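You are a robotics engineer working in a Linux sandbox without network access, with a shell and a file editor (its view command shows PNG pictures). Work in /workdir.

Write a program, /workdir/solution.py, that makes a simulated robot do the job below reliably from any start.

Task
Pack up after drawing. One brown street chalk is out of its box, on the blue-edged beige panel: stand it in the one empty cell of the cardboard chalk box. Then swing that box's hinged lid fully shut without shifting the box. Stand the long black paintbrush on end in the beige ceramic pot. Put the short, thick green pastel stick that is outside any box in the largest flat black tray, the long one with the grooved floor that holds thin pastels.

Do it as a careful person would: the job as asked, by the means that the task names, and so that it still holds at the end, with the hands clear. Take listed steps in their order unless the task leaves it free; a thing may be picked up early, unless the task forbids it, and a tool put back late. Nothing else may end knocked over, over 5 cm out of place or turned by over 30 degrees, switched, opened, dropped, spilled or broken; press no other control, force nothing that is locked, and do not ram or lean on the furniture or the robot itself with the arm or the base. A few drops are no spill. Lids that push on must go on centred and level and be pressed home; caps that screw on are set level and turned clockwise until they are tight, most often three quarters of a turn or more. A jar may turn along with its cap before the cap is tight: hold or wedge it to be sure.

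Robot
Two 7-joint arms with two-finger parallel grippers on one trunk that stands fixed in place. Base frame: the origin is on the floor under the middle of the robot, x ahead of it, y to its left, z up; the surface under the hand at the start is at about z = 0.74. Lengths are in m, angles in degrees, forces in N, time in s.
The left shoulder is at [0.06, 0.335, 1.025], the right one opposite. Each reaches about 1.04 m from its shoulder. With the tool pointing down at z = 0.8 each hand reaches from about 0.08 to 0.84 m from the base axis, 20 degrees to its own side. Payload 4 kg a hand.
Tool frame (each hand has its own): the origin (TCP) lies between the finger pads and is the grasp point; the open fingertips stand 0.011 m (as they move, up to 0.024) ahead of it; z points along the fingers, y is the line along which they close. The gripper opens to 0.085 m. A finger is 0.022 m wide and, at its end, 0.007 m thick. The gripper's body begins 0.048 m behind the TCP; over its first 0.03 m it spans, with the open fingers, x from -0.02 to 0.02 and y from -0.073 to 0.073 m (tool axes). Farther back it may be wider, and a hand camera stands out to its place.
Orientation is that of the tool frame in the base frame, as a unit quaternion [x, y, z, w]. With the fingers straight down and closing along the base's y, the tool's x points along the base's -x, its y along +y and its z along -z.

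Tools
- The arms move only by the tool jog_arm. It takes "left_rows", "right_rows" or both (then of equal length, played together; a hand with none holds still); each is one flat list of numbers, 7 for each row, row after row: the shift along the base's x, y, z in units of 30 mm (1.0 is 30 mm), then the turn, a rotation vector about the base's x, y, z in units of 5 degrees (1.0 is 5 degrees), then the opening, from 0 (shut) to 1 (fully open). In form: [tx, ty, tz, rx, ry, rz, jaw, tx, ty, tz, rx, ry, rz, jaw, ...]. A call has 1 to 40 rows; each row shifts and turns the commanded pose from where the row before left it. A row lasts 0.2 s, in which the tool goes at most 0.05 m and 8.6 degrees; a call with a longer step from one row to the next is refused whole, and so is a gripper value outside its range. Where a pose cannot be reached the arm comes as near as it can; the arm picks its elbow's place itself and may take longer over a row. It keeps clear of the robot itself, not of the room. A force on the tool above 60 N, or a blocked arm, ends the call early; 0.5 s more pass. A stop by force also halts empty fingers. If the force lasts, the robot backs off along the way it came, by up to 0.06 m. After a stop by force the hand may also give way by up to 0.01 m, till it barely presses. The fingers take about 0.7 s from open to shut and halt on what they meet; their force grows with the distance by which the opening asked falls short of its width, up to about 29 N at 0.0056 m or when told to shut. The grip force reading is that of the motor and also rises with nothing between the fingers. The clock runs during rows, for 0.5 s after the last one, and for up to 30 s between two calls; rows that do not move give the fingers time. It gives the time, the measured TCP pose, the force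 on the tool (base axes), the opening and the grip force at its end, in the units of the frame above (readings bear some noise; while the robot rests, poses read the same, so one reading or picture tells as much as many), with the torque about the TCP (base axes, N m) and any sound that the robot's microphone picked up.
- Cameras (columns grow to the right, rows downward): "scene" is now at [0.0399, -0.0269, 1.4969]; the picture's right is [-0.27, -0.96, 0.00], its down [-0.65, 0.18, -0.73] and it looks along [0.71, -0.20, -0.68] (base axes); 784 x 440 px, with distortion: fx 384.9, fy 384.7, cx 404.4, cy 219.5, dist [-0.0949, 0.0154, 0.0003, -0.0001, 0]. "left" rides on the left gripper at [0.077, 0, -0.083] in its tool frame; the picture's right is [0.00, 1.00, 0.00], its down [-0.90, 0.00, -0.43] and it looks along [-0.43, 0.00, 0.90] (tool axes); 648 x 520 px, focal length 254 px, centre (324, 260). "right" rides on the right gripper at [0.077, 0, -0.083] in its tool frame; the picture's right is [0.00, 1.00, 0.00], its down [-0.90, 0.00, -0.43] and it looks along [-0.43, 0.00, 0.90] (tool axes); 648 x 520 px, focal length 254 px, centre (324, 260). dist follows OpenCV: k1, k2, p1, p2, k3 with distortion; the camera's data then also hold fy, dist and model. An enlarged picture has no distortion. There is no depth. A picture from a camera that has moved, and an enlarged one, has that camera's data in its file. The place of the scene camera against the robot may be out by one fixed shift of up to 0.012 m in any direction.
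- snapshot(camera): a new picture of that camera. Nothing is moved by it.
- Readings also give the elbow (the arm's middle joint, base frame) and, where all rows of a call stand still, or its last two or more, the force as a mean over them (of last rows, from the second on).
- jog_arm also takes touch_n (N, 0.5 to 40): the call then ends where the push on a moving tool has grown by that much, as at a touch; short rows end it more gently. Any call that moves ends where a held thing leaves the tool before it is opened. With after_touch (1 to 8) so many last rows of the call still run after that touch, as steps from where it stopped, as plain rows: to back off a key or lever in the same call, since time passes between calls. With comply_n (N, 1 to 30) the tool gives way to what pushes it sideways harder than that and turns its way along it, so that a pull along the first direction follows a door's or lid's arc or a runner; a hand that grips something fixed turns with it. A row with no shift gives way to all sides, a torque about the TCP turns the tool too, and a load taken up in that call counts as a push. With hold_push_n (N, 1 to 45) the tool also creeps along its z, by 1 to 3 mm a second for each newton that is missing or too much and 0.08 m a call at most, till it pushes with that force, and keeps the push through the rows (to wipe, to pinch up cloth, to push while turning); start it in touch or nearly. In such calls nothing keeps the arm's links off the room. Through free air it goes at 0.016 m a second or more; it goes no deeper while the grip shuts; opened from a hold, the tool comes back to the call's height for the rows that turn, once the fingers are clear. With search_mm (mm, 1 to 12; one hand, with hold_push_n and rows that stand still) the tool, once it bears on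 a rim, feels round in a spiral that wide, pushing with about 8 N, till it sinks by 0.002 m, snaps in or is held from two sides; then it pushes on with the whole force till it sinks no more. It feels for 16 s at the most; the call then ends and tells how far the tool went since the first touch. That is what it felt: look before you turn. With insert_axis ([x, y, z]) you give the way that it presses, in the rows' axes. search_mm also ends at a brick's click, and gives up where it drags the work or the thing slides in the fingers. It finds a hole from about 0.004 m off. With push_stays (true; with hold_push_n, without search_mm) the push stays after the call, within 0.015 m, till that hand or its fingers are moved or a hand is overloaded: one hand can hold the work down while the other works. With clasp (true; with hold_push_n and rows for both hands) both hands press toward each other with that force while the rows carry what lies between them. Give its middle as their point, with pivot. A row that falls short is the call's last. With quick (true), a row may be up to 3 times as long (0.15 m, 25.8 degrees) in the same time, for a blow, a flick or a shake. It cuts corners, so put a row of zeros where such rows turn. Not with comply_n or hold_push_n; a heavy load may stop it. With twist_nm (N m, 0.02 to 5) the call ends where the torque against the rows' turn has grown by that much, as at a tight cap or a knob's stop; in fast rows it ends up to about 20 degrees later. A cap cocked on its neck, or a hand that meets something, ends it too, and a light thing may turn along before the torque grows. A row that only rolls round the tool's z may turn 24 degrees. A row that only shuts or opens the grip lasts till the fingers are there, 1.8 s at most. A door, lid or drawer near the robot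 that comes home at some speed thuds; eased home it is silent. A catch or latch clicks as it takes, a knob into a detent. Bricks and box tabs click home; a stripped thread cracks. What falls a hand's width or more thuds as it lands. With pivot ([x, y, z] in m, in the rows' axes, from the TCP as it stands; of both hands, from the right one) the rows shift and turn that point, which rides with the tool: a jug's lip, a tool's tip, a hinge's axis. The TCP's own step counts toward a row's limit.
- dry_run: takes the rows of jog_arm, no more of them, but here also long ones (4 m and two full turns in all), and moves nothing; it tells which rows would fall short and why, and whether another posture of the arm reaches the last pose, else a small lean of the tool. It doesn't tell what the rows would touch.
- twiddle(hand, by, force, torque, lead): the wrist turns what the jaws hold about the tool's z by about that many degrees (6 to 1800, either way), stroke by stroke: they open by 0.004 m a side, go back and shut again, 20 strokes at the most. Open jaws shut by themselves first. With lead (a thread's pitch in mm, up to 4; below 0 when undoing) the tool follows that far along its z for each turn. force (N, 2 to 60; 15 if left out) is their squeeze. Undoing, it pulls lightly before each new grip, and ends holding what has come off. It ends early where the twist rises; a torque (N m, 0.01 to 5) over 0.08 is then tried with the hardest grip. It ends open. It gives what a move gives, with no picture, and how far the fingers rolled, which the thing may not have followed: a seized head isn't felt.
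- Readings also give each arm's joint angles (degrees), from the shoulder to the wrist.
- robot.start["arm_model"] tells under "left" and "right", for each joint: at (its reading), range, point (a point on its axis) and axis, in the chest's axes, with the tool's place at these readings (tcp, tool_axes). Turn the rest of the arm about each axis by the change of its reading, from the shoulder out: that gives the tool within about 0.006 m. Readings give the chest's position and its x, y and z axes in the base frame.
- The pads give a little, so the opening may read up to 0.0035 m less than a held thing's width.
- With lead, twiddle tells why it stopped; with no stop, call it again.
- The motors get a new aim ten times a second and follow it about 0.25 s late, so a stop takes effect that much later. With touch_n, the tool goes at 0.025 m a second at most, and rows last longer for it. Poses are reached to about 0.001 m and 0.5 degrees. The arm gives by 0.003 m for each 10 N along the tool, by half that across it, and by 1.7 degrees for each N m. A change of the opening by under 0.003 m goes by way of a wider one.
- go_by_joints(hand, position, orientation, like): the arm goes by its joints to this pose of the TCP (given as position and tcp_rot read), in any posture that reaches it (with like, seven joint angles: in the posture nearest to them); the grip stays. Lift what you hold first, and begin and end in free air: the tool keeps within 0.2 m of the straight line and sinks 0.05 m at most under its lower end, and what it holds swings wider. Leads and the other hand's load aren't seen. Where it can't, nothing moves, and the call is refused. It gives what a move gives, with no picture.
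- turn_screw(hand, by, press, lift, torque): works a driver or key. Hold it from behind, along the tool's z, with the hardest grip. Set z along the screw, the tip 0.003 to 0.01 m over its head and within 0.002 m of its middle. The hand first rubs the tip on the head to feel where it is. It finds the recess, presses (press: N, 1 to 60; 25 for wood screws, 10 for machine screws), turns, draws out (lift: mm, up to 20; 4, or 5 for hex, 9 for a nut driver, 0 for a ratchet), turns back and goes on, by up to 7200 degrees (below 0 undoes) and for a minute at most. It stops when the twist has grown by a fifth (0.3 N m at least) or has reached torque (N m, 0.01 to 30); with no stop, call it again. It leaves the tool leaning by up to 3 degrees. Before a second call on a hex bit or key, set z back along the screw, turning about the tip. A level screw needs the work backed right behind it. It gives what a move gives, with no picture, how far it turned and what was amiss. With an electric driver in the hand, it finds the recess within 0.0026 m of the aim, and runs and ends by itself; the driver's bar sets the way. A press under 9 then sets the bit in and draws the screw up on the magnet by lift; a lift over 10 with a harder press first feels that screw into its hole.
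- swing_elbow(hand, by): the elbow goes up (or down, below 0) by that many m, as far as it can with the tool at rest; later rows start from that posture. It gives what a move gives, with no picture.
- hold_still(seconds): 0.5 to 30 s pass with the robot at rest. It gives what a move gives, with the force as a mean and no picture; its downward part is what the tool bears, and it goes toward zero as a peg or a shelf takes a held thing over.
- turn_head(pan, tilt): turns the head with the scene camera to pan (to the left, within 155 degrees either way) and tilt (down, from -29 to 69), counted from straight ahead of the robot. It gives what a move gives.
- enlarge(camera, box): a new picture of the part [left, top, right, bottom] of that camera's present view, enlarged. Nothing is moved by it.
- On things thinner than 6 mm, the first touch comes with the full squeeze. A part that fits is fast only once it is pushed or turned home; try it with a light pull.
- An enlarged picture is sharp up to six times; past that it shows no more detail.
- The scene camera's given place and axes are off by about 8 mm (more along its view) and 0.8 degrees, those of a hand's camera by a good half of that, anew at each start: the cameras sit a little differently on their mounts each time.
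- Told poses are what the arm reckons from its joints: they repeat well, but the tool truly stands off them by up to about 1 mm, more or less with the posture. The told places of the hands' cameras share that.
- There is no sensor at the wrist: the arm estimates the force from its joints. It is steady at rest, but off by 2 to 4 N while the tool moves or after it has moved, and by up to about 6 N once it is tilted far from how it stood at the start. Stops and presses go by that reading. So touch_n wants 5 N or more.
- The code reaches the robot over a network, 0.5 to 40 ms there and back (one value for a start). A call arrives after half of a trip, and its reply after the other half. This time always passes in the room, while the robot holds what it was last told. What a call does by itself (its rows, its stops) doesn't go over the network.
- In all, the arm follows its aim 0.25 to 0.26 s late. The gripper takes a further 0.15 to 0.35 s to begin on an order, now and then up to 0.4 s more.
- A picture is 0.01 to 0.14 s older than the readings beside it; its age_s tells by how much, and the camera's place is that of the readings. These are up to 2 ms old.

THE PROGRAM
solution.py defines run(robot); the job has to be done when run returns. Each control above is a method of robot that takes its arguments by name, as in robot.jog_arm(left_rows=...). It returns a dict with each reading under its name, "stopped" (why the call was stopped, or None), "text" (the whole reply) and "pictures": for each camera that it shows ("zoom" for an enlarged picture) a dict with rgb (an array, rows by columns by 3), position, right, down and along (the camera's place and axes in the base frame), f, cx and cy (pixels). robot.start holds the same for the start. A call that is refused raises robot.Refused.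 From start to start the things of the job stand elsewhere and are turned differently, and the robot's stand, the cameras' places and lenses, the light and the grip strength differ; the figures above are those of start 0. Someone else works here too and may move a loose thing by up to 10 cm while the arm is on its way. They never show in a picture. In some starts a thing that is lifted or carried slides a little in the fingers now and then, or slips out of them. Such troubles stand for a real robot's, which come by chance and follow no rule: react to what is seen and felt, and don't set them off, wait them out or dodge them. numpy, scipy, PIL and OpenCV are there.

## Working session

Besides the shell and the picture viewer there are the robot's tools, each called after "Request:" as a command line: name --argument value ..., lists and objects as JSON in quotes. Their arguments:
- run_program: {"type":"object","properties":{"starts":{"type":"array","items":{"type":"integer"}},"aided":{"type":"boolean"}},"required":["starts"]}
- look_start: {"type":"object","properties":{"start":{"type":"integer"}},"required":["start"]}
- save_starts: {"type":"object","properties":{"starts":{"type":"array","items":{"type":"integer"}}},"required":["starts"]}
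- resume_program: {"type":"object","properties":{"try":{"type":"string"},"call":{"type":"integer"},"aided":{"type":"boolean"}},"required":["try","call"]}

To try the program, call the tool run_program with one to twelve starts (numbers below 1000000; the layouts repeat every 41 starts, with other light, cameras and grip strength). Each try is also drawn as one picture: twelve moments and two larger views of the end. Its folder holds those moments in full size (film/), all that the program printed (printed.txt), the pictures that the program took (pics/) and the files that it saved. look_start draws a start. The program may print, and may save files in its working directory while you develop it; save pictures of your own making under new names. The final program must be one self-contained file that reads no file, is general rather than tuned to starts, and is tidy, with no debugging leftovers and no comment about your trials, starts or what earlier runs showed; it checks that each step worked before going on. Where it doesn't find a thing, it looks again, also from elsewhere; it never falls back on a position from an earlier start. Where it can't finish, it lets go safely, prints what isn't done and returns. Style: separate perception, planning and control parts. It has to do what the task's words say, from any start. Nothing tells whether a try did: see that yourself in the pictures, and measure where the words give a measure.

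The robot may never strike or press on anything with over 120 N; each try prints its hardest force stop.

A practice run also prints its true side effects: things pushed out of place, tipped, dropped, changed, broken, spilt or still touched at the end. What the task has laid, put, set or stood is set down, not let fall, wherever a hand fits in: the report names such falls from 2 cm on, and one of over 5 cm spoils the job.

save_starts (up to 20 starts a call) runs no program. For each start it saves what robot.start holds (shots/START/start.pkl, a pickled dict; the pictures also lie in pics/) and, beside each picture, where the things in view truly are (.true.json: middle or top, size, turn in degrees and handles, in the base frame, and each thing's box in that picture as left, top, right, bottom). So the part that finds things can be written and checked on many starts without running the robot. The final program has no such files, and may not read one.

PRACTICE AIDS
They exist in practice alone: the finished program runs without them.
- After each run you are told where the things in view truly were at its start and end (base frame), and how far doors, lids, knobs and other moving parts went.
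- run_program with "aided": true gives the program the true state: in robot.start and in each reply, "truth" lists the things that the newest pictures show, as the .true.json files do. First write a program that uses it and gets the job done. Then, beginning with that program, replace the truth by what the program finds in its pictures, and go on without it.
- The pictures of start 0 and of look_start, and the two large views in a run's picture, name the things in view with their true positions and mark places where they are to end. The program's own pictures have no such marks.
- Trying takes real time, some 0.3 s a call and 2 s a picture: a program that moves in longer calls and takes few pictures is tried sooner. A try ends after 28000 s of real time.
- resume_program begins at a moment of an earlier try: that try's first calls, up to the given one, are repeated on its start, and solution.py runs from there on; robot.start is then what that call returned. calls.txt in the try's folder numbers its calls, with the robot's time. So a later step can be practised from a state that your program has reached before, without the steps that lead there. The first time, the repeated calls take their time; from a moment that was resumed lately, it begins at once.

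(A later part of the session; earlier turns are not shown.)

```bash
cd /workdir/dev/src; cat 21_outlines.py 22_box.py 25_scene.py
```

```text
# ======================================================================================
# Perception: fitting outlines to pictures
# ======================================================================================

@dataclass
class Outline:
    """Points on a model's lines, with the direction along the line and across it at each.

    Across the line the picture gets brighter ("rise"), has a thin bright line ("ridge") or just changes ("step").
    If there is a `paint`, the tones before the line have to pass that test.
    """
    points: np.ndarray
    along: np.ndarray
    across: np.ndarray
    look: str
    paint: object = None

    @staticmethod
    def of_lines(lines, look, spacing=0.003):
        """From (start, end, across) straight lines."""
        parts = []
        for start, end, across in np.array(lines, float):
            count = max(round(np.linalg.norm(end - start) / spacing), 2)
            points = start + np.outer((np.arange(count) + 0.5) / count, end - start)
            parts.append(np.broadcast_arrays(points, unit(end - start), across))
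        return Outline(*np.concatenate(parts, axis=1), look)

    def carried(self, pose):
        return replace(self, points=pose.apply(self.points), along=self.along @ pose.R.T, across=self.across @ pose.R.T)


def locate(view, outline, reach):
    """Looks up to `reach` across the outline for its lines.

    Gives the pixels found, the normals there scaled to metres a pixel, and the contrast.
    """
    pixels = view.project(outline.points)
    tangent = view.project(outline.points + 1e-4 * outline.along) - pixels
    tangent /= np.linalg.norm(tangent, axis=1, keepdims=True) + 1e-12
    normal = tangent[:, ::-1] * [1, -1]
    normal *= np.where(((view.project(outline.points + 1e-4 * outline.across) - pixels) * normal).sum(1) < 0, -1, 1)[:, None]
    size = np.linalg.norm(outline.points - view.camera.p, axis=1, keepdims=True) / view.focal[0]
    span = max(reach / np.median(size), 2.0)
    offsets = np.arange(-np.ceil(span) - 5, np.ceil(span) + 5.1, 0.5)
    places = pixels[:, None] + offsets[:, None] * normal[:, None]
    colours = np.mean([sample_pixels(view.rgb, places + side * tangent[:, None]) for side in (-2, -1, 0, 1, 2)], axis=0)
    profile = np.sqrt(colours + 8.0)
    if outline.look == "ridge":
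        width = max(1.2 * DIVIDER_THICKNESS / np.median(size), 2.0)
        response = -ndimage.gaussian_filter1d(profile.mean(2), width, axis=1, order=2) * width ** 2 * 2
    else:
        slope = ndimage.gaussian_filter1d(profile, 2.0, axis=1, order=1) * 5
        response = slope.mean(2) if outline.look == "rise" else np.linalg.norm(slope, axis=2) / 3 ** 0.5
    peaks = (response == ndimage.maximum_filter1d(response, 3, axis=1)) & (abs(offsets) <= span)
    if outline.paint:
        painted = outline.paint(*view.tones(colours))
        peaks &= np.roll(painted, 5, axis=1) & np.roll(painted, 9, axis=1)
    best = np.clip(np.argmax(peaks * response * (1 - 0.5 * (offsets / span) ** 2), axis=1), 1, len(offsets) - 2)
    rows = np.arange(len(best))
    before, top, after = (response[rows, best + step] for step in (-1, 0, 1))
    shift = offsets[best] + 0.25 * (before - after) / np.minimum(before - 2 * top + after, -1e-6)
    return pixels + shift[:, None] * normal, normal * size, top * peaks[rows, best] * view.shows(outline.points, 4)


def fit_outlines(model, spreads, reaches, noise=0.0003):
    """Fits the parameters of model(parameters) -> [(view, outline, seen)] from zero, each within about its spread.

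    Gives the parameters and the share of the outline that is met by a line in the picture.
    """
    spreads = np.array(spreads, float)
    scaled = np.zeros(len(spreads))
    for reach in reaches:
        found = [(locate(view, outline, reach), seen(view, outline)) for view, outline, seen in model(scaled * spreads)]
        masks = [visible & (contrast > 0.35) for (_, _, contrast), visible in found]

        def misses(values):
            return np.concatenate([((view.project(outline.points) - pixels) * normal).sum(1)[mask] for (view, outline, _),
                                   ((pixels, normal, _), _), mask in zip(model(values * spreads), found, masks)])

        scale = max(reach / 4, noise)
        for _ in range(3):
            miss = misses(scaled)
            slopes = np.column_stack([(misses(scaled + step) - miss) / 0.01 for step in 0.01 * np.eye(len(scaled))])
            for _ in range(4):
                weights = 0.15 / (scale ** 2 + miss ** 2)
                change = -np.linalg.solve(slopes.T @ (slopes * weights[:, None]) + np.eye(len(scaled)),
                                          slopes.T @ (weights * miss) + scaled)
                scaled, miss = scaled + change, miss + slopes @ change
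    return scaled * spreads, (abs(miss) < 2 * noise).sum() / max(sum(visible.sum() for _, visible in found), 1)


def hidden(view, points, rods):
    """Which points lie behind one of the rods, as the camera sees them."""
    mask = np.zeros(len(points), bool)
    for rod in rods:
        start, end = points - rod.centre, view.camera.p - rod.centre
        high, rise = start @ rod.axis, (end - start) @ rod.axis
        flat, run = start - np.outer(high, rod.axis), end - start - np.outer(rise, rod.axis)
        passes = np.sort((np.array([[-0.5], [0.5]]) * rod.length - high) / np.where(abs(rise) < 1e-9, 1e-9, rise), axis=0)
        nearest = np.clip(-(flat * run).sum(1) / (run * run).sum(1), *np.clip(passes, 0, 1))
        mask |= (passes[1] > 0) & (np.linalg.norm(flat + nearest[:, None] * run, axis=1) < rod.radius + 0.001)
    return mask


def rod_outline(rod, eye, paint):
    """The silhouette of a round rod as seen from a point."""
    away = eye - rod.centre
    flat = away - rod.axis * (away @ rod.axis)
    front, side = unit(flat), unit(np.cross(rod.axis, flat))
    graze = np.arccos(min(rod.radius / np.linalg.norm(flat), 1.0))
    parts = []
    for sign in (-1, 1):
        outward = np.cos(graze) * front + sign * np.sin(graze) * side
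        parts.append(np.broadcast_arrays(rod.at(np.linspace(-0.45, 0.45, 36) * rod.length) + rod.radius * outward, rod.axis, outward))
    for sign in (-1, 1):
        face_seen = (eye - rod.at(sign * rod.length / 2)) @ rod.axis * sign > 0
        angles = np.linspace(-1, 1, 11)[:, None] + np.pi * face_seen
        outward = np.cos(angles) * front + np.sin(angles) * side
        parts.append(np.broadcast_arrays(rod.at(sign * rod.length / 2) + rod.radius * outward,
                                         np.cross(rod.axis, outward), sign * rod.axis))
    return Outline(*np.concatenate(parts, axis=1), "step", paint)


def all_seen(view, outline):
    return view.shows(outline.points, 4)


def finger_blockers(tool, opening):
    """Rods that stand for the fingers and their links where these hide something."""
    half, lead = opening / 2, fingertip_lead(opening)
    limbs = [([0, half + 0.011, lead], [0, half + 0.011, lead - 0.04], 0.0105),
             ([0, half + 0.02, lead - 0.03], [0, 0.055, -0.08], 0.019)]
    return [Rod.between(*tool.apply(np.array([a, b]) * [1, side, 1]), radius) for a, b, radius in limbs for side in (1, -1)]


def fit_rod(views, rod, paint, spreads, reaches=(0.004, 0.002, 0.0012, 0.001)):
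    """Fits a round rod's place, direction, length and radius to its silhouettes. Gives the rod and how well it fits."""
    def placed(values):
        return Rod(rod.centre + values[:3], turn(values[3:6]) @ rod.axis, rod.length + values[6], rod.radius + values[7])

    def model(values):
        return [(view, rod_outline(placed(values), view.camera.p, paint), all_seen) for view in views]

    values, share = fit_outlines(model, spreads, reaches)
    return placed(values), share


def finger_outline():
    """The silhouette of the wide open fingertips as the hand's camera sees them, in the tool frame."""
    x, inner, outer, tip = 0.0094, FULL_OPENING / 2, FULL_OPENING / 2 + 0.0082, fingertip_lead(FULL_OPENING)
    lines = (([x, inner, tip], [x, outer, tip], [0, 0, 1]),
             ([x - 0.001, inner, tip], [0.002 - x, inner, tip], [0, 0, 1]),
             ([-x, inner, tip - 0.003], [-x, inner, tip - 0.032], [-1, 0, 0]),
             ([x, outer, tip], [x, outer, tip - 0.009], [0, 1, 0]))
    return Outline.of_lines([np.array(line) * [1, side, 1] for side in (1, -1) for line in lines], "rise", 0.001)


def fit_camera_to_fingers(view, tool):
    """The view with the hand's camera where the wide open fingertips show it to be, and how well they fit."""
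    fingers = finger_outline().carried(tool)
    light = cv2.GaussianBlur(np.log(view.rgb.mean(2, dtype=np.float32) + 10), (0, 0), 1.2)
    ticks = np.arange(-0.0135, 0.014, 0.0015)
    shifts = np.array(list(itertools.product(ticks, repeat=3)))[:, None]
    outside, inside = (view.sample(fingers.points + side * fingers.across - shifts, light) for side in (0.0015, -0.0015))
    rough = replace(view, camera=view.camera.moved(shifts[np.clip(outside - inside, -1, 1).mean(1).argmax(), 0]))
    values, share = fit_outlines(lambda values: [(rough.nudged(values), fingers, all_seen)],
                                 HAND_CAMERA_SPREAD, (0.002, 0.0015, 0.001))
    return rough.nudged(values), share


# ======================================================================================
# Perception: the chalk box
# ======================================================================================

def edge_field(image):
    """Edge strength up to 1 at each pixel, as a complex number whose angle is twice the edge's normal."""
    soft = cv2.GaussianBlur(np.sqrt(image.astype(np.float32) + 8), (0, 0), 0.7)
    slope = cv2.Sobel(soft, cv2.CV_32F, 1, 0) + 1j * cv2.Sobel(soft, cv2.CV_32F, 0, 1)
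    field = (slope ** 2).mean(2)
    return field / (abs(field) + 4.0)


def ring_response(field, radius):
    """How well the edges round each pixel form a circle of this radius in pixels; 1 at best."""
    ticks = np.arange(-int(radius) - 3, int(radius) + 4)
    offset = ticks + 1j * ticks[:, None]
    weight = np.exp(-(abs(offset) - radius) ** 2 / 1.5)
    kernel = weight / weight.sum() * np.exp(2j * np.angle(offset))
    return sum(cv2.filter2D(part(field).astype(np.float32), -1, part(kernel).astype(np.float32)) for part in (np.real, np.imag))


def level_edges(view, grid, z):
    """The edge field of the picture, laid flat at a height."""
    points = grid.points(z)
    blur = max(grid.cell / view.pixel_size(points.mean((0, 1))) / 2.5, 0.3)
    return edge_field(view.sample(points, cv2.GaussianBlur(view.rgb, (0, 0), blur))) * view.shows(points)


def find_open_box(view, grid):
    """The box whose cells best cover round chalk tops, or None. Its hinge is taken to face away from the camera."""
    discs = np.clip(ring_response(level_edges(view, grid, CHALK_TOP_Z), CHALK_RADIUS / grid.cell), 0, 0.45)
    discs = cv2.GaussianBlur(cv2.dilate(discs, grid.disc(0.002)), (0, 0), 0.001 / grid.cell)
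    pad = int(BOX_WIDTH / grid.cell)
    padded = np.pad(discs, pad)
    cells = np.array([[*Box.cell_xy(*cell), 0] for cell in Box.cells()])
    best = (0.0, None)
    for heading in np.arange(0, 180, 2.0):
        R = turn(UP * heading)
        offsets = pad + np.rint(cells @ R.T / grid.cell).astype(int)
        score = sum(padded[row:row + grid.shape[0], column:column + grid.shape[1]] for column, row, _ in offsets) / len(cells)
        row, column = np.unravel_index(score.argmax(), score.shape)
        if score[row, column] > best[0]:
            best = score[row, column], Pose(grid.point(column, row, 0.0), R)
    score, pose = best
    if score < 0.2:
        return None
    return Box(pose if pose.R[:, 1] @ (pose.p - view.camera.p) > 0 else pose @ Pose(np.zeros(3), turn(UP * 180)))


def box_outlines():
    """The inner edge of the box's rim, and the top of its dividers."""
    x, y = BOX_WIDTH / 2 - BOX_WALL, BOX_DEPTH / 2 - BOX_WALL
    rim = [line for side in (-1, 1) for line in (
        ([-x, side * y, BOX_RIM_Z], [x, side * y, BOX_RIM_Z], [0, side, 0]),
        ([side * x, -y, BOX_RIM_Z], [side * x, y, BOX_RIM_Z], [side, 0, 0]))]
    xs, ys = Box.cell_xy(np.arange(1, BOX_COLUMNS) - 0.5, np.arange(1, BOX_ROWS) - 0.5)
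    dividers = ([([at, -y, DIVIDER_Z], [at, y, DIVIDER_Z], [1, 0, 0]) for at in xs]
                + [([-x, at, DIVIDER_Z], [x, at, DIVIDER_Z], [0, 1, 0]) for at in ys])
    return Outline.of_lines(rim, "rise"), Outline.of_lines(dividers, "ridge", 0.002)


def seen_over_rim(view, box, points):
    rays = view.camera.p - points
    at_rim = box.pose.inverse().apply(points + rays * (BOX_RIM_Z - points[:, 2:]) / rays[:, 2:])
    return (abs(at_rim[:, :2]) < np.array([BOX_WIDTH, BOX_DEPTH]) / 2 - BOX_WALL - 0.002).all(1) & view.shows(points, 4)


def fit_box(view, box, camera_spread, box_spread=(0.02, 0.02, 5.0), blockers=()):
    """Fits both the camera and the box to the rim and the dividers. Gives the view, the box and how well they fit."""
    rim, dividers = box_outlines()

    def placed(values):
        return view.nudged(values), replace(box, pose=box.pose @ Pose(np.r_[values[6:8], 0], turn(UP * values[8])))

    def model(values):
        moved, shifted = placed(values)
        return [(moved, rim.carried(shifted.pose),
                 lambda _, line: moved.shows(line.points, 4) & ~hidden(moved, line.points, blockers)),
                (moved, dividers.carried(shifted.pose),
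                 lambda _, line: seen_over_rim(moved, shifted, line.points)
                 & ~hidden(moved, line.points, [*blockers, *shifted.chalks()]))]

    values, share = fit_outlines(model, [*camera_spread, *box_spread], (0.005, 0.003, 0.002, 0.0012, 0.001))
    return *placed(values), share


DESK_GRID = Grid.over(*WORK_AREA, 0.002)


@dataclass
class Scene:
    box: Box = None
    chalk: Rod = None
    brush: Rod = None
    stick: Rod = None
    pot: np.ndarray = None
    tray: Pose = None
    bowl: np.ndarray = None
    sharpener: np.ndarray = None
    clutter: np.ndarray = None

    def columns(self):
        known = [(self.pot, POT_RADIUS, POT_RIM_Z), (self.bowl, 0.07, 0.805), (self.sharpener, 0.07, 0.865)]
        return [column for column in known if column[0] is not None]

    def spots_to_shun(self):
        return [] if self.bowl is None else [(self.bowl, 0.08)]

    def clutter_under(self, points, rod):
        """The share of the points that stand over something other than the bare desk and the rod."""
        along = np.clip((points - rod.centre) @ rod.axis, -rod.length / 2, rod.length / 2)
        apart = np.linalg.norm((points - rod.at(along))[:, :2], axis=1) > rod.radius + 0.012
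        return float((self.clutter[DESK_GRID.index(points)] & apart).mean()) if len(points) else 0.0
```

```bash
cd /workdir/dev/src; cat 30_planning.py 35_grasps.py
```

```text
# ======================================================================================
# Planning: the arm
# ======================================================================================

MAX_REACH = 0.729       # shoulder to wrist, with the elbow still a little bent
EASY_REACH = 0.70
ENTRY_Z = 1.03          # the hand changes posture only at this height, above all things
TIP_GAP = 0.0018        # fingertips stay this far above what a thing lies on

# Signs and offsets of the joint angles that keep the tool in place: shoulder and wrist can each be flipped.
TWINS = [([1, shoulder, 1, 1, 1, wrist, 1], 90 * np.array([1 - shoulder, 0, 1 - shoulder, 0, 1 - wrist, 0, 1 - wrist]))
         for shoulder in (1, -1) for wrist in (1, -1)]


class Chain:
    """Kinematics of one arm. Like the real arm, it follows a path with the least joint motion."""

    def __init__(self, model, chest):
        self.zero = np.array(model["at"], float)
        self.limits = np.array(model["range"], float)
        self.axes = np.array([unit(chest.R @ axis) for axis in model["axis"]])
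        self.anchors = chest.apply(model["point"])
        self.tool = chest @ Pose(np.array(model["tcp"]), Rotation.from_matrix(np.array(model["tool_axes"]).T).as_matrix())
        self.shoulder = self.anchors[1]
        self.hand_length = np.linalg.norm(self.tool.p - self.anchors[5])

    def frames(self, joints):
        """The tool's pose, and a point on each joint with its axis."""
        R, t, points, axes = np.eye(3), np.zeros(3), [], []
        for axis, anchor, angle in zip(self.axes, self.anchors, joints - self.zero):
            points.append(R @ anchor + t)
            axes.append(R @ axis)
            R = R @ turn(axis * angle)
            t = points[-1] - R @ anchor
        return Pose(t, R) @ self.tool, np.array(points), np.array(axes)

    def jacobian(self, tool, points, axes):
        return np.vstack([np.cross(axes, tool.p - points).T, axes.T * self.hand_length])

    def solve(self, joints, pose, rounds=6):
        """The nearest joint angles that give a pose, with the joints' points; None if it isn't reached."""
        for _ in range(rounds):
            tool, points, axes = self.frames(joints)
            error = np.r_[pose.p - tool.p, self.hand_length * cv2.Rodrigues(pose.R @ tool.R.T)[0].ravel()]
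            if np.linalg.norm(error) < 7e-4:
                return joints, points
            J = self.jacobian(tool, points, axes)
            change = np.degrees(J.T @ np.linalg.solve(J @ J.T + 2e-5 * np.eye(6), error))
            joints = joints + change * min(1.0, 25 / np.abs(change).max())
        return None

    def margin(self, joints):
        return min((joints - self.limits[:, 0]).min(), (self.limits[:, 1] - joints).min())

    def reach(self, pose):
        return np.linalg.norm(pose.p - self.hand_length * pose.R[:, 2] - self.shoulder)

    def drawn_in(self, pose, reach=EASY_REACH):
        """The pose, shifted level towards the shoulder until it is within reach."""
        inward = unit((self.shoulder - pose.p + self.hand_length * pose.R[:, 2]) * [1, 1, 0])
        for _ in range(100):
            if self.reach(pose) <= reach:
                break
            pose = pose.moved(0.004 * inward)
        return pose

    def strain(self, joints, points):
        """How awkward a posture is: a low elbow, a joint near its limit, a straight wrist."""
        shoulder, elbow, wrist = points[1], points[3], points[5]
        line = unit(wrist - shoulder)
        swivel = angle_between(elbow - shoulder - line * ((elbow - shoulder) @ line), UP - line * line[2])
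        rolls = np.abs(joints[[0, 2, 4, 6]]).max()
        return ((swivel / 60) ** 2 + (max(rolls - 135, 0) / 30) ** 2 + (max(abs(joints[5]) - 100, 0) / 15) ** 2
                + (max(15 - abs(joints[5]), 0) / 15) ** 2 + 0.15 * (joints[5] < 0) + (joints[0] / 300) ** 2)

    def postures(self, pose):
        """Joint angles that give a pose, from all round the elbow's circle, easiest first."""
        joints = self.zero
        for step in between(self.tool, pose):
            joints = (self.solve(joints, step) or (joints,))[0]
        start = self.solve(joints, pose, 30)
        if start is None:
            return []
        circle = [start]
        for sense in (1, -1):
            joints, along = start[0], None
            for _ in range(14):
                idle = np.linalg.svd(self.jacobian(*self.frames(joints)))[2][-1]
                along = idle * (sense if along is None else np.sign(idle @ along))
                step = self.solve(joints + 18 * along, pose)
                if step is None:
                    break
                joints = step[0]
                circle.append(step)
        found = [(wrapped(joints * signs + offsets), points) for joints, points in circle for signs, offsets in TWINS]
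        found = [(self.strain(joints, points), joints) for joints, points in found if self.margin(joints) > 6]
        easiest = [joints for _, joints in sorted(found, key=lambda item: item[0])[:12]]
        return [step[0] for step in (self.solve(joints, pose, 12) for joints in easiest) if step]


def between(start, end, step=0.03, step_angle=6.0, long_way=False):
    """Poses from start (left out) to end: a straight line, an even swing of the fingers, an even roll."""
    tip = swing(start.R[:, 2], end.R[:, 2])
    rest = (turn(tip) @ start.R).T @ end.R
    roll = np.degrees(np.arctan2(rest[1, 0], rest[0, 0]))
    if long_way:
        roll -= 360 * np.sign(roll)
    count = max(np.linalg.norm(end.p - start.p) / step, np.hypot(np.linalg.norm(tip), roll) / step_angle, 1)
    parts = np.linspace(0, 1, int(np.ceil(count)) + 1)[1:]
    return [Pose(start.p + (end.p - start.p) * s, turn(tip * s) @ start.R @ turn(UP * roll * s)) for s in parts]


# ======================================================================================
# Planning: keeping clear
# ======================================================================================

def block(xs, ys, zs, spacing=0.014):
    """Points over the faces of a block."""
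    ticks = [np.linspace(a, b, int(abs(b - a) / spacing) + 2) for a, b in (xs, ys, zs)]
    points = np.stack(np.meshgrid(*ticks, indexing="ij"), -1)
    outer = np.ones(points.shape[:3], bool)
    outer[1:-1, 1:-1, 1:-1] = False
    return points[outer]


def finger_points(opening):
    half, lead = opening / 2, fingertip_lead(opening)
    pad = (-PAD_HALF_WIDTH, PAD_HALF_WIDTH)
    finger = np.vstack([block(pad, (half, half + PAD_THICKNESS), (lead - 0.006, lead)),
                        block(pad, (half, half + 0.013), (lead - 0.04, lead - 0.006))])
    return np.vstack([finger, finger * [1, -1, 1]])


def hand_points(opening):
    """Points over the hand, in the tool frame."""
    half, lead = opening / 2, fingertip_lead(opening)
    joint, knuckle = np.array([0, half + 0.025, lead - 0.042]), np.array([0, 0.061 + 0.15 * opening, -0.065])
    edge = np.vstack([np.linspace(joint, knuckle, 5), np.linspace(knuckle, knuckle - [0, 0, 0.025], 3)])
    links = np.vstack([edge * [1, side, 1] + [x, 0, 0] for side in (1, -1) for x in (-0.018, 0, 0.018)])
    wrist = Rod(np.array([0, 0, -0.18]), UP, 0.17, 0.038).surface(10, 14)
    return np.vstack([finger_points(opening), links, wrist,
                      block((-0.02, 0.02), (-0.04, 0.04), (-0.095, -0.048), 0.02),
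                      block((-0.055, -0.035), (-0.02, 0.02), (-0.12, -0.083)),
                      block((0.064, 0.097), (-0.014, 0.014), (-0.113, -0.082)),
                      block((0.04, 0.076), (-0.047, 0.047), (-0.165, -0.142), 0.02)])


class Relief:
    """The height of the things that stand on the desk, widened by several margins."""

    def __init__(self, box, columns):
        self.grid = Grid.over(-0.2, 1.4, -0.9, 0.9, 0.004)
        ground = self.grid.points(0.0)
        height = np.full(self.grid.shape, DESK_Z, np.float32)
        for centre, radius, top in columns:
            inside = np.linalg.norm(ground[..., :2] - centre[:2], axis=-1) < radius
            height[inside] = np.maximum(height[inside], top)
        if box is not None:
            local = box.pose.inverse().apply(ground)
            height[(abs(local[..., 0]) < BOX_WIDTH / 2) & (abs(local[..., 1]) < BOX_DEPTH / 2)] = HINGE_Z
            along, radius = np.meshgrid(np.linspace(-0.5, 0.5, 80) * BOX_WIDTH, np.linspace(0, LID_LENGTH, 60))
            lid = box.lid_point(along, radius, box.lid_angle)
            np.maximum.at(height, self.grid.index(lid), lid[..., 2])
        self.near, self.wide, self.far = (cv2.dilate(height, self.grid.disc(margin)) for margin in (0.007, 0.02, 0.06))

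    def clearance(self, points, heights=None):
        heights = self.near if heights is None else heights
        return (points[:, 2] - heights[self.grid.index(points)]).min()

    def crowding(self, points):
        """0 where points keep well clear of all that stands on the desk, up to 1 where they come close."""
        heights = self.wide[self.grid.index(points)]
        tall = heights > DESK_Z + 0.001
        return float(np.clip((heights + 0.015 - points[:, 2])[tall].max(initial=0) / 0.015, 0, 1))

    def arm_clears(self, joints_at):
        links = np.vstack([np.linspace(joints_at[2], joints_at[3], 4), np.linspace(joints_at[3], joints_at[5], 9)])
        return self.clearance(links, self.far) > 0.065 and joints_at[3][2] > DESK_Z + 0.22


class Router:
    """Finds paths that one arm can follow without touching anything."""

    def __init__(self, chain, relief):
        self.chain, self.relief = chain, relief

    def fits(self, pose, body):
        return self.chain.reach(pose) <= MAX_REACH and self.relief.clearance(pose.apply(body)) > -0.001

    def trace(self, joints, poses, body):
        """The joint angles at the end of a path and the worst strain on the way; None if it can't be done."""
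        strain = 0.0
        for pose in poses:
            step = self.chain.solve(joints, pose) if self.fits(pose, body) else None
            if step is None or self.chain.margin(step[0]) < 3 or not self.relief.arm_clears(step[1]):
                return None
            joints = step[0]
            strain = max(strain, self.chain.strain(*step))
        return joints, strain

    def route(self, joints, start, waypoints, body):
        """A path through waypoints, rolling whichever way the wrist allows: (poses, joints, strain) or None."""
        if not waypoints:
            return [], joints, 0.0
        for long_way in (False, True)[:1 + (start.gap_to(waypoints[0])[1] > 60)]:
            poses = [self.chain.drawn_in(pose, max(EASY_REACH, self.chain.reach(start), self.chain.reach(waypoints[0])))
                     for pose in between(start, waypoints[0], long_way=long_way)]
            leg = self.trace(joints, poses, body)
            rest = leg and self.route(leg[0], waypoints[0], waypoints[1:], body)
            if rest:
                return poses + rest[0], rest[1], max(leg[1], rest[2])
        return None

    def above(self, pose, height):
        return self.chain.drawn_in(pose.raised(height), max(EASY_REACH, min(self.chain.reach(pose), MAX_REACH) - height / 5))

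    def entry(self, pose):
        return self.chain.drawn_in(pose.raised(max(ENTRY_Z - pose.p[2], 0)))

    def carry(self, joints, start, end, body, shun=()):
        """The lowest clear path from one pose to another, going round the (centre, radius) spots to shun."""
        ways = [[]] + [[centre + side * (radius + 0.04) * unit(np.cross(end.p - start.p, UP))]
                       for centre, radius in shun for side in (1, -1)]
        ways.sort(key=lambda way: (crosses([start.p, *way, end.p], shun), path_length([start.p, *way, end.p])))
        for way, z in itertools.product(ways, np.arange(max(start.p[2], end.p[2]), ENTRY_Z + 0.05, 0.035)):
            first, last = self.above(start, z - start.p[2]), self.above(end, z - end.p[2])
            middle = [self.chain.drawn_in(Pose(np.r_[point[:2], z], last.R)) for point in way]
            found = self.route(joints, start, [first, *middle, last, end], body)
            if found and all(self.relief.crowding(pose.apply(body)) < 0.7 for pose in found[0]
                             if min(np.linalg.norm((pose.p - anchor.p)[:2]) for anchor in (start, end)) > 0.04):
                return found
        return None


def path_length(points):
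    return np.linalg.norm(np.diff(np.array(points)[:, :2], axis=0), axis=1).sum()


def crosses(points, spots):
    line = np.vstack([np.linspace(a[:2], b[:2], 30) for a, b in zip(points, points[1:])])
    return any(np.linalg.norm(line - centre[:2], axis=1).min() < radius for centre, radius in spots)


# ======================================================================================
# Planning: grasps and set-downs
# ======================================================================================

@dataclass
class Grasp:
    """A way to take a lying rod. The tool's heading is the rod's heading plus `skew`."""
    skew: float
    dip: float
    camera_up: bool
    station: float = 0.0    # where along the rod the middle of the pads bears
    cost: float = 0.0

    @property
    def by_ends(self):
        return abs(wrapped(self.skew, 180)) > 55

    def width(self, rod):
        return rod.length if self.by_ends else 2 * rod.radius

    def opening(self, rod):
        slant = abs(np.sin(np.radians(self.skew))) * rod.length
        return min(FULL_OPENING, max(self.width(rod), slant) + 0.026)

    def pose(self, rod):
        """The tool pose with the fingertips just above the support and the pads centred on the station."""
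        sin, cos = np.sin(np.radians(self.dip)), np.cos(np.radians(self.dip))
        lead = fingertip_lead(self.width(rod))
        corner_ahead, corner_below = lead * cos - PAD_HALF_WIDTH * sin, lead * sin + PAD_HALF_WIDTH * cos
        depth = rod.radius - TIP_GAP
        ahead = min(depth * sin / max(cos, 1e-6), 2 * PAD_HALF_WIDTH * sin)
        chord_middle = corner_ahead + (ahead - depth * cos / sin) / 2
        heading = heading_of(rod.axis) + self.skew
        tcp = rod.at(self.station) - chord_middle * level(heading) + (corner_below - depth) * UP
        return Pose(tcp, aim(heading, self.dip, self.camera_up))


CHALK_DIP = 35.0        # the hand leans this much from the chalk's line, at the desk and in the box
CHALK_STATION = 0.027  # the pads hold the chalk this far from its middle


def fetching_grasps(rod):
    """Ways to take a short rod to lay it down elsewhere; a skewed grasp drags it, so it costs more."""
    for skew, dip, camera_up in itertools.product((0, 90, 180, 270), (28, 40, 50, 60, 70, 80, 90), (True, False)):
        for extra in (0, -4, 4, -8, 8, -12, 12, -16, 16, -20, 20, -26, 26) if skew % 180 else (0, -15, 15, -30, 30):
            grasp = Grasp(skew + extra, dip, camera_up, cost=abs(extra) / 5 + (abs(dip - 70) / 40) ** 2)
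            if grasp.by_ends:
                grasp.cost += 0.5
            yield grasp


def standing_grasps():
    """Ways to take the chalk by one end, so that the rest of it can go down into a cell."""
    return [Grasp(0, CHALK_DIP, True, -CHALK_STATION), Grasp(180, CHALK_DIP, True, CHALK_STATION)]


def brush_grasps():
    """Ways to take the brush on its thick part, the camera over the bristles."""
    return [Grasp(180, dip, False, station, abs(dip - 90) / 15 + abs(station - 0.025) / 0.02)
            for dip in (90, 80, 70, 100) for station in (0.025, 0.035, 0.017)]


def load_points(held):
    return held.surface(int(held.length / 0.012) + 2, 6)


def lay_down_poses(grasp, rod, targets):
    """Tool poses, each with a cost, that lay a grasped rod as one of the (rod, cost) targets."""
    pose = grasp.pose(rod)
    held = rod.carried(pose.inverse())
    heading = heading_of(rod.axis)
    if not grasp.by_ends:
        heading += wrapped(grasp.skew, 180)
        held = replace(held, axis=pose.R.T @ level(heading))
    for (target, cost), flip in itertools.product(targets, (0, 180)):
        for roll in (0, -15, 15, -30, 30) if grasp.by_ends else (0,):
            R = turn(UP * (heading_of(target.axis) + flip - heading)) @ turn(level(heading) * roll) @ pose.R
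            down = Pose(target.centre - R @ held.centre, R)
            if down.apply(hand_points(grasp.width(rod)))[:, 2].min() > target.foot_z + 0.001:
                yield down, cost + abs(roll) / 100 * (1 + abs(wrapped(grasp.skew, 90)) / 3)


@dataclass
class Transfer:
    """A planned pick and carry."""
    grasp: Grasp
    entry: Pose
    entry_joints: np.ndarray
    goal: Pose


def plan_transfer(router, rod, grasps, goals, clutter, shun=(), patience=14):
    """The cheapest grasp and arm posture from which the rod can be carried to a goal.

    goals(grasp) yields (tool pose, cost); clutter(points) tells how much lies under those points.
    """
    relief, chain = router.relief, router.chain
    options = []
    for grasp in grasps:
        pose, body = grasp.pose(rod), hand_points(grasp.opening(rod))
        if router.fits(pose, body) and pose.apply(body)[:, 2].min() > rod.foot_z:
            fingers = pose.apply(finger_points(grasp.opening(rod)))
            low = fingers[fingers[:, 2] < rod.foot_z + 0.016]
            options.append((grasp.cost + 2 * relief.crowding(pose.apply(body)) + 6 * clutter(low)
                            + max(chain.reach(pose) - EASY_REACH, 0) / 0.03, grasp))
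    best = None
    for cost, grasp in sorted(options, key=lambda item: item[0]):
        if patience == 0 or (best and best[0] < cost + 1):
            break
        pose = grasp.pose(rod)
        loaded = np.vstack([hand_points(grasp.width(rod)), load_points(rod.carried(pose.inverse()))])
        ends = sorted(((extra + relief.crowding(goal.apply(loaded)) + max(chain.reach(goal) - EASY_REACH, 0) / 0.02
                        + pose.gap_to(goal)[1] / 200, goal) for goal, extra in goals(grasp) if router.fits(goal, loaded)),
                      key=lambda item: item[0])
        if not ends:
            continue
        patience -= 1
        entry = router.entry(pose)
        for joints in chain.postures(pose)[:8:2]:
            way_in = router.route(joints, pose, [router.above(pose, 0.04), router.above(pose, 0.12), entry],
                                  hand_points(grasp.opening(rod)))
            for extra, goal in ends[:3] if way_in else ():
                carry = router.carry(joints, pose, goal, loaded, shun)
                total = carry and cost + extra + max(way_in[2], carry[2]) / 2
                if carry and (best is None or total < best[0]):
                    best = total, Transfer(grasp, entry, way_in[1], goal)
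                if carry:
                    break


def chalk_over_cell(box, held, gap, slant=0.0):
    """The tool pose that holds the chalk upright over the empty cell, its foot `gap` above the box's rim."""
    R = aim(heading_of(box.back) + slant, 90 - CHALK_DIP, False)
    down = held.towards(UP)
    R = turn(swing(R @ down.axis, -UP)) @ R
    return Pose(box.cell_point(BOX_RIM_Z + gap) - R @ down.at(held.length / 2), R)


BRUSH_LEAN = 17.0


def brush_in_pot(pot, held, heading, gap=0.0):
    """The tool pose that holds the brush in the pot, leaning along a heading towards the rim."""
    R = aim(heading, BRUSH_LEAN, True)
    shaft = UP * np.cos(np.radians(BRUSH_LEAN)) + level(heading) * np.sin(np.radians(BRUSH_LEAN))
    R = turn(swing(R @ held.axis, shaft)) @ R
    foot = np.r_[pot[:2], POT_FLOOR_Z + gap] - 0.006 * level(heading)
    return Pose(foot - R @ held.at(-held.length / 2), R)


def bare_spots(scene, near, room, spacing=0.03):
    """Places on the desk with `room` bare all round, the nearest to a point first."""
    distance = ndimage.distance_transform_edt(~scene.clutter) * DESK_GRID.cell
    stride = round(spacing / DESK_GRID.cell)
    spots = DESK_GRID.points(DESK_Z)[::stride, ::stride][distance[::stride, ::stride] > room]
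    return spots[np.argsort(np.linalg.norm(spots - near, axis=1))]


def chalk_rests(scene, router):
    """Ways for the chalk to lie on the bare desk so that it is easy to take by one end, each with a cost."""
    rests, grasp = [], standing_grasps()[0]
    body = hand_points(FULL_OPENING)
    for spot in bare_spots(scene, scene.chalk.centre, 0.075)[:40]:
        for heading in np.arange(-60, 61, 15) + heading_of(spot - router.chain.shoulder):
            rod = Rod(spot + UP * CHALK_RADIUS, level(heading), CHALK_LENGTH, CHALK_RADIUS)
            pose = grasp.pose(rod)
            if router.chain.reach(pose) < EASY_REACH - 0.02 and router.relief.crowding(pose.apply(body)) == 0:
                rests.append((rod, np.linalg.norm(spot - scene.chalk.centre) / 0.3))
    return rests


def lid_path(box, R, angles, off=0.012, radius=0.10):
    """Tool poses that put the shut fingertips `off` outside the lid at each of these angles."""
    return [Pose(box.lid_point(0.0, radius, angle, off) - fingertip_lead(0.0) * R[:, 2], R) for angle in angles]
```

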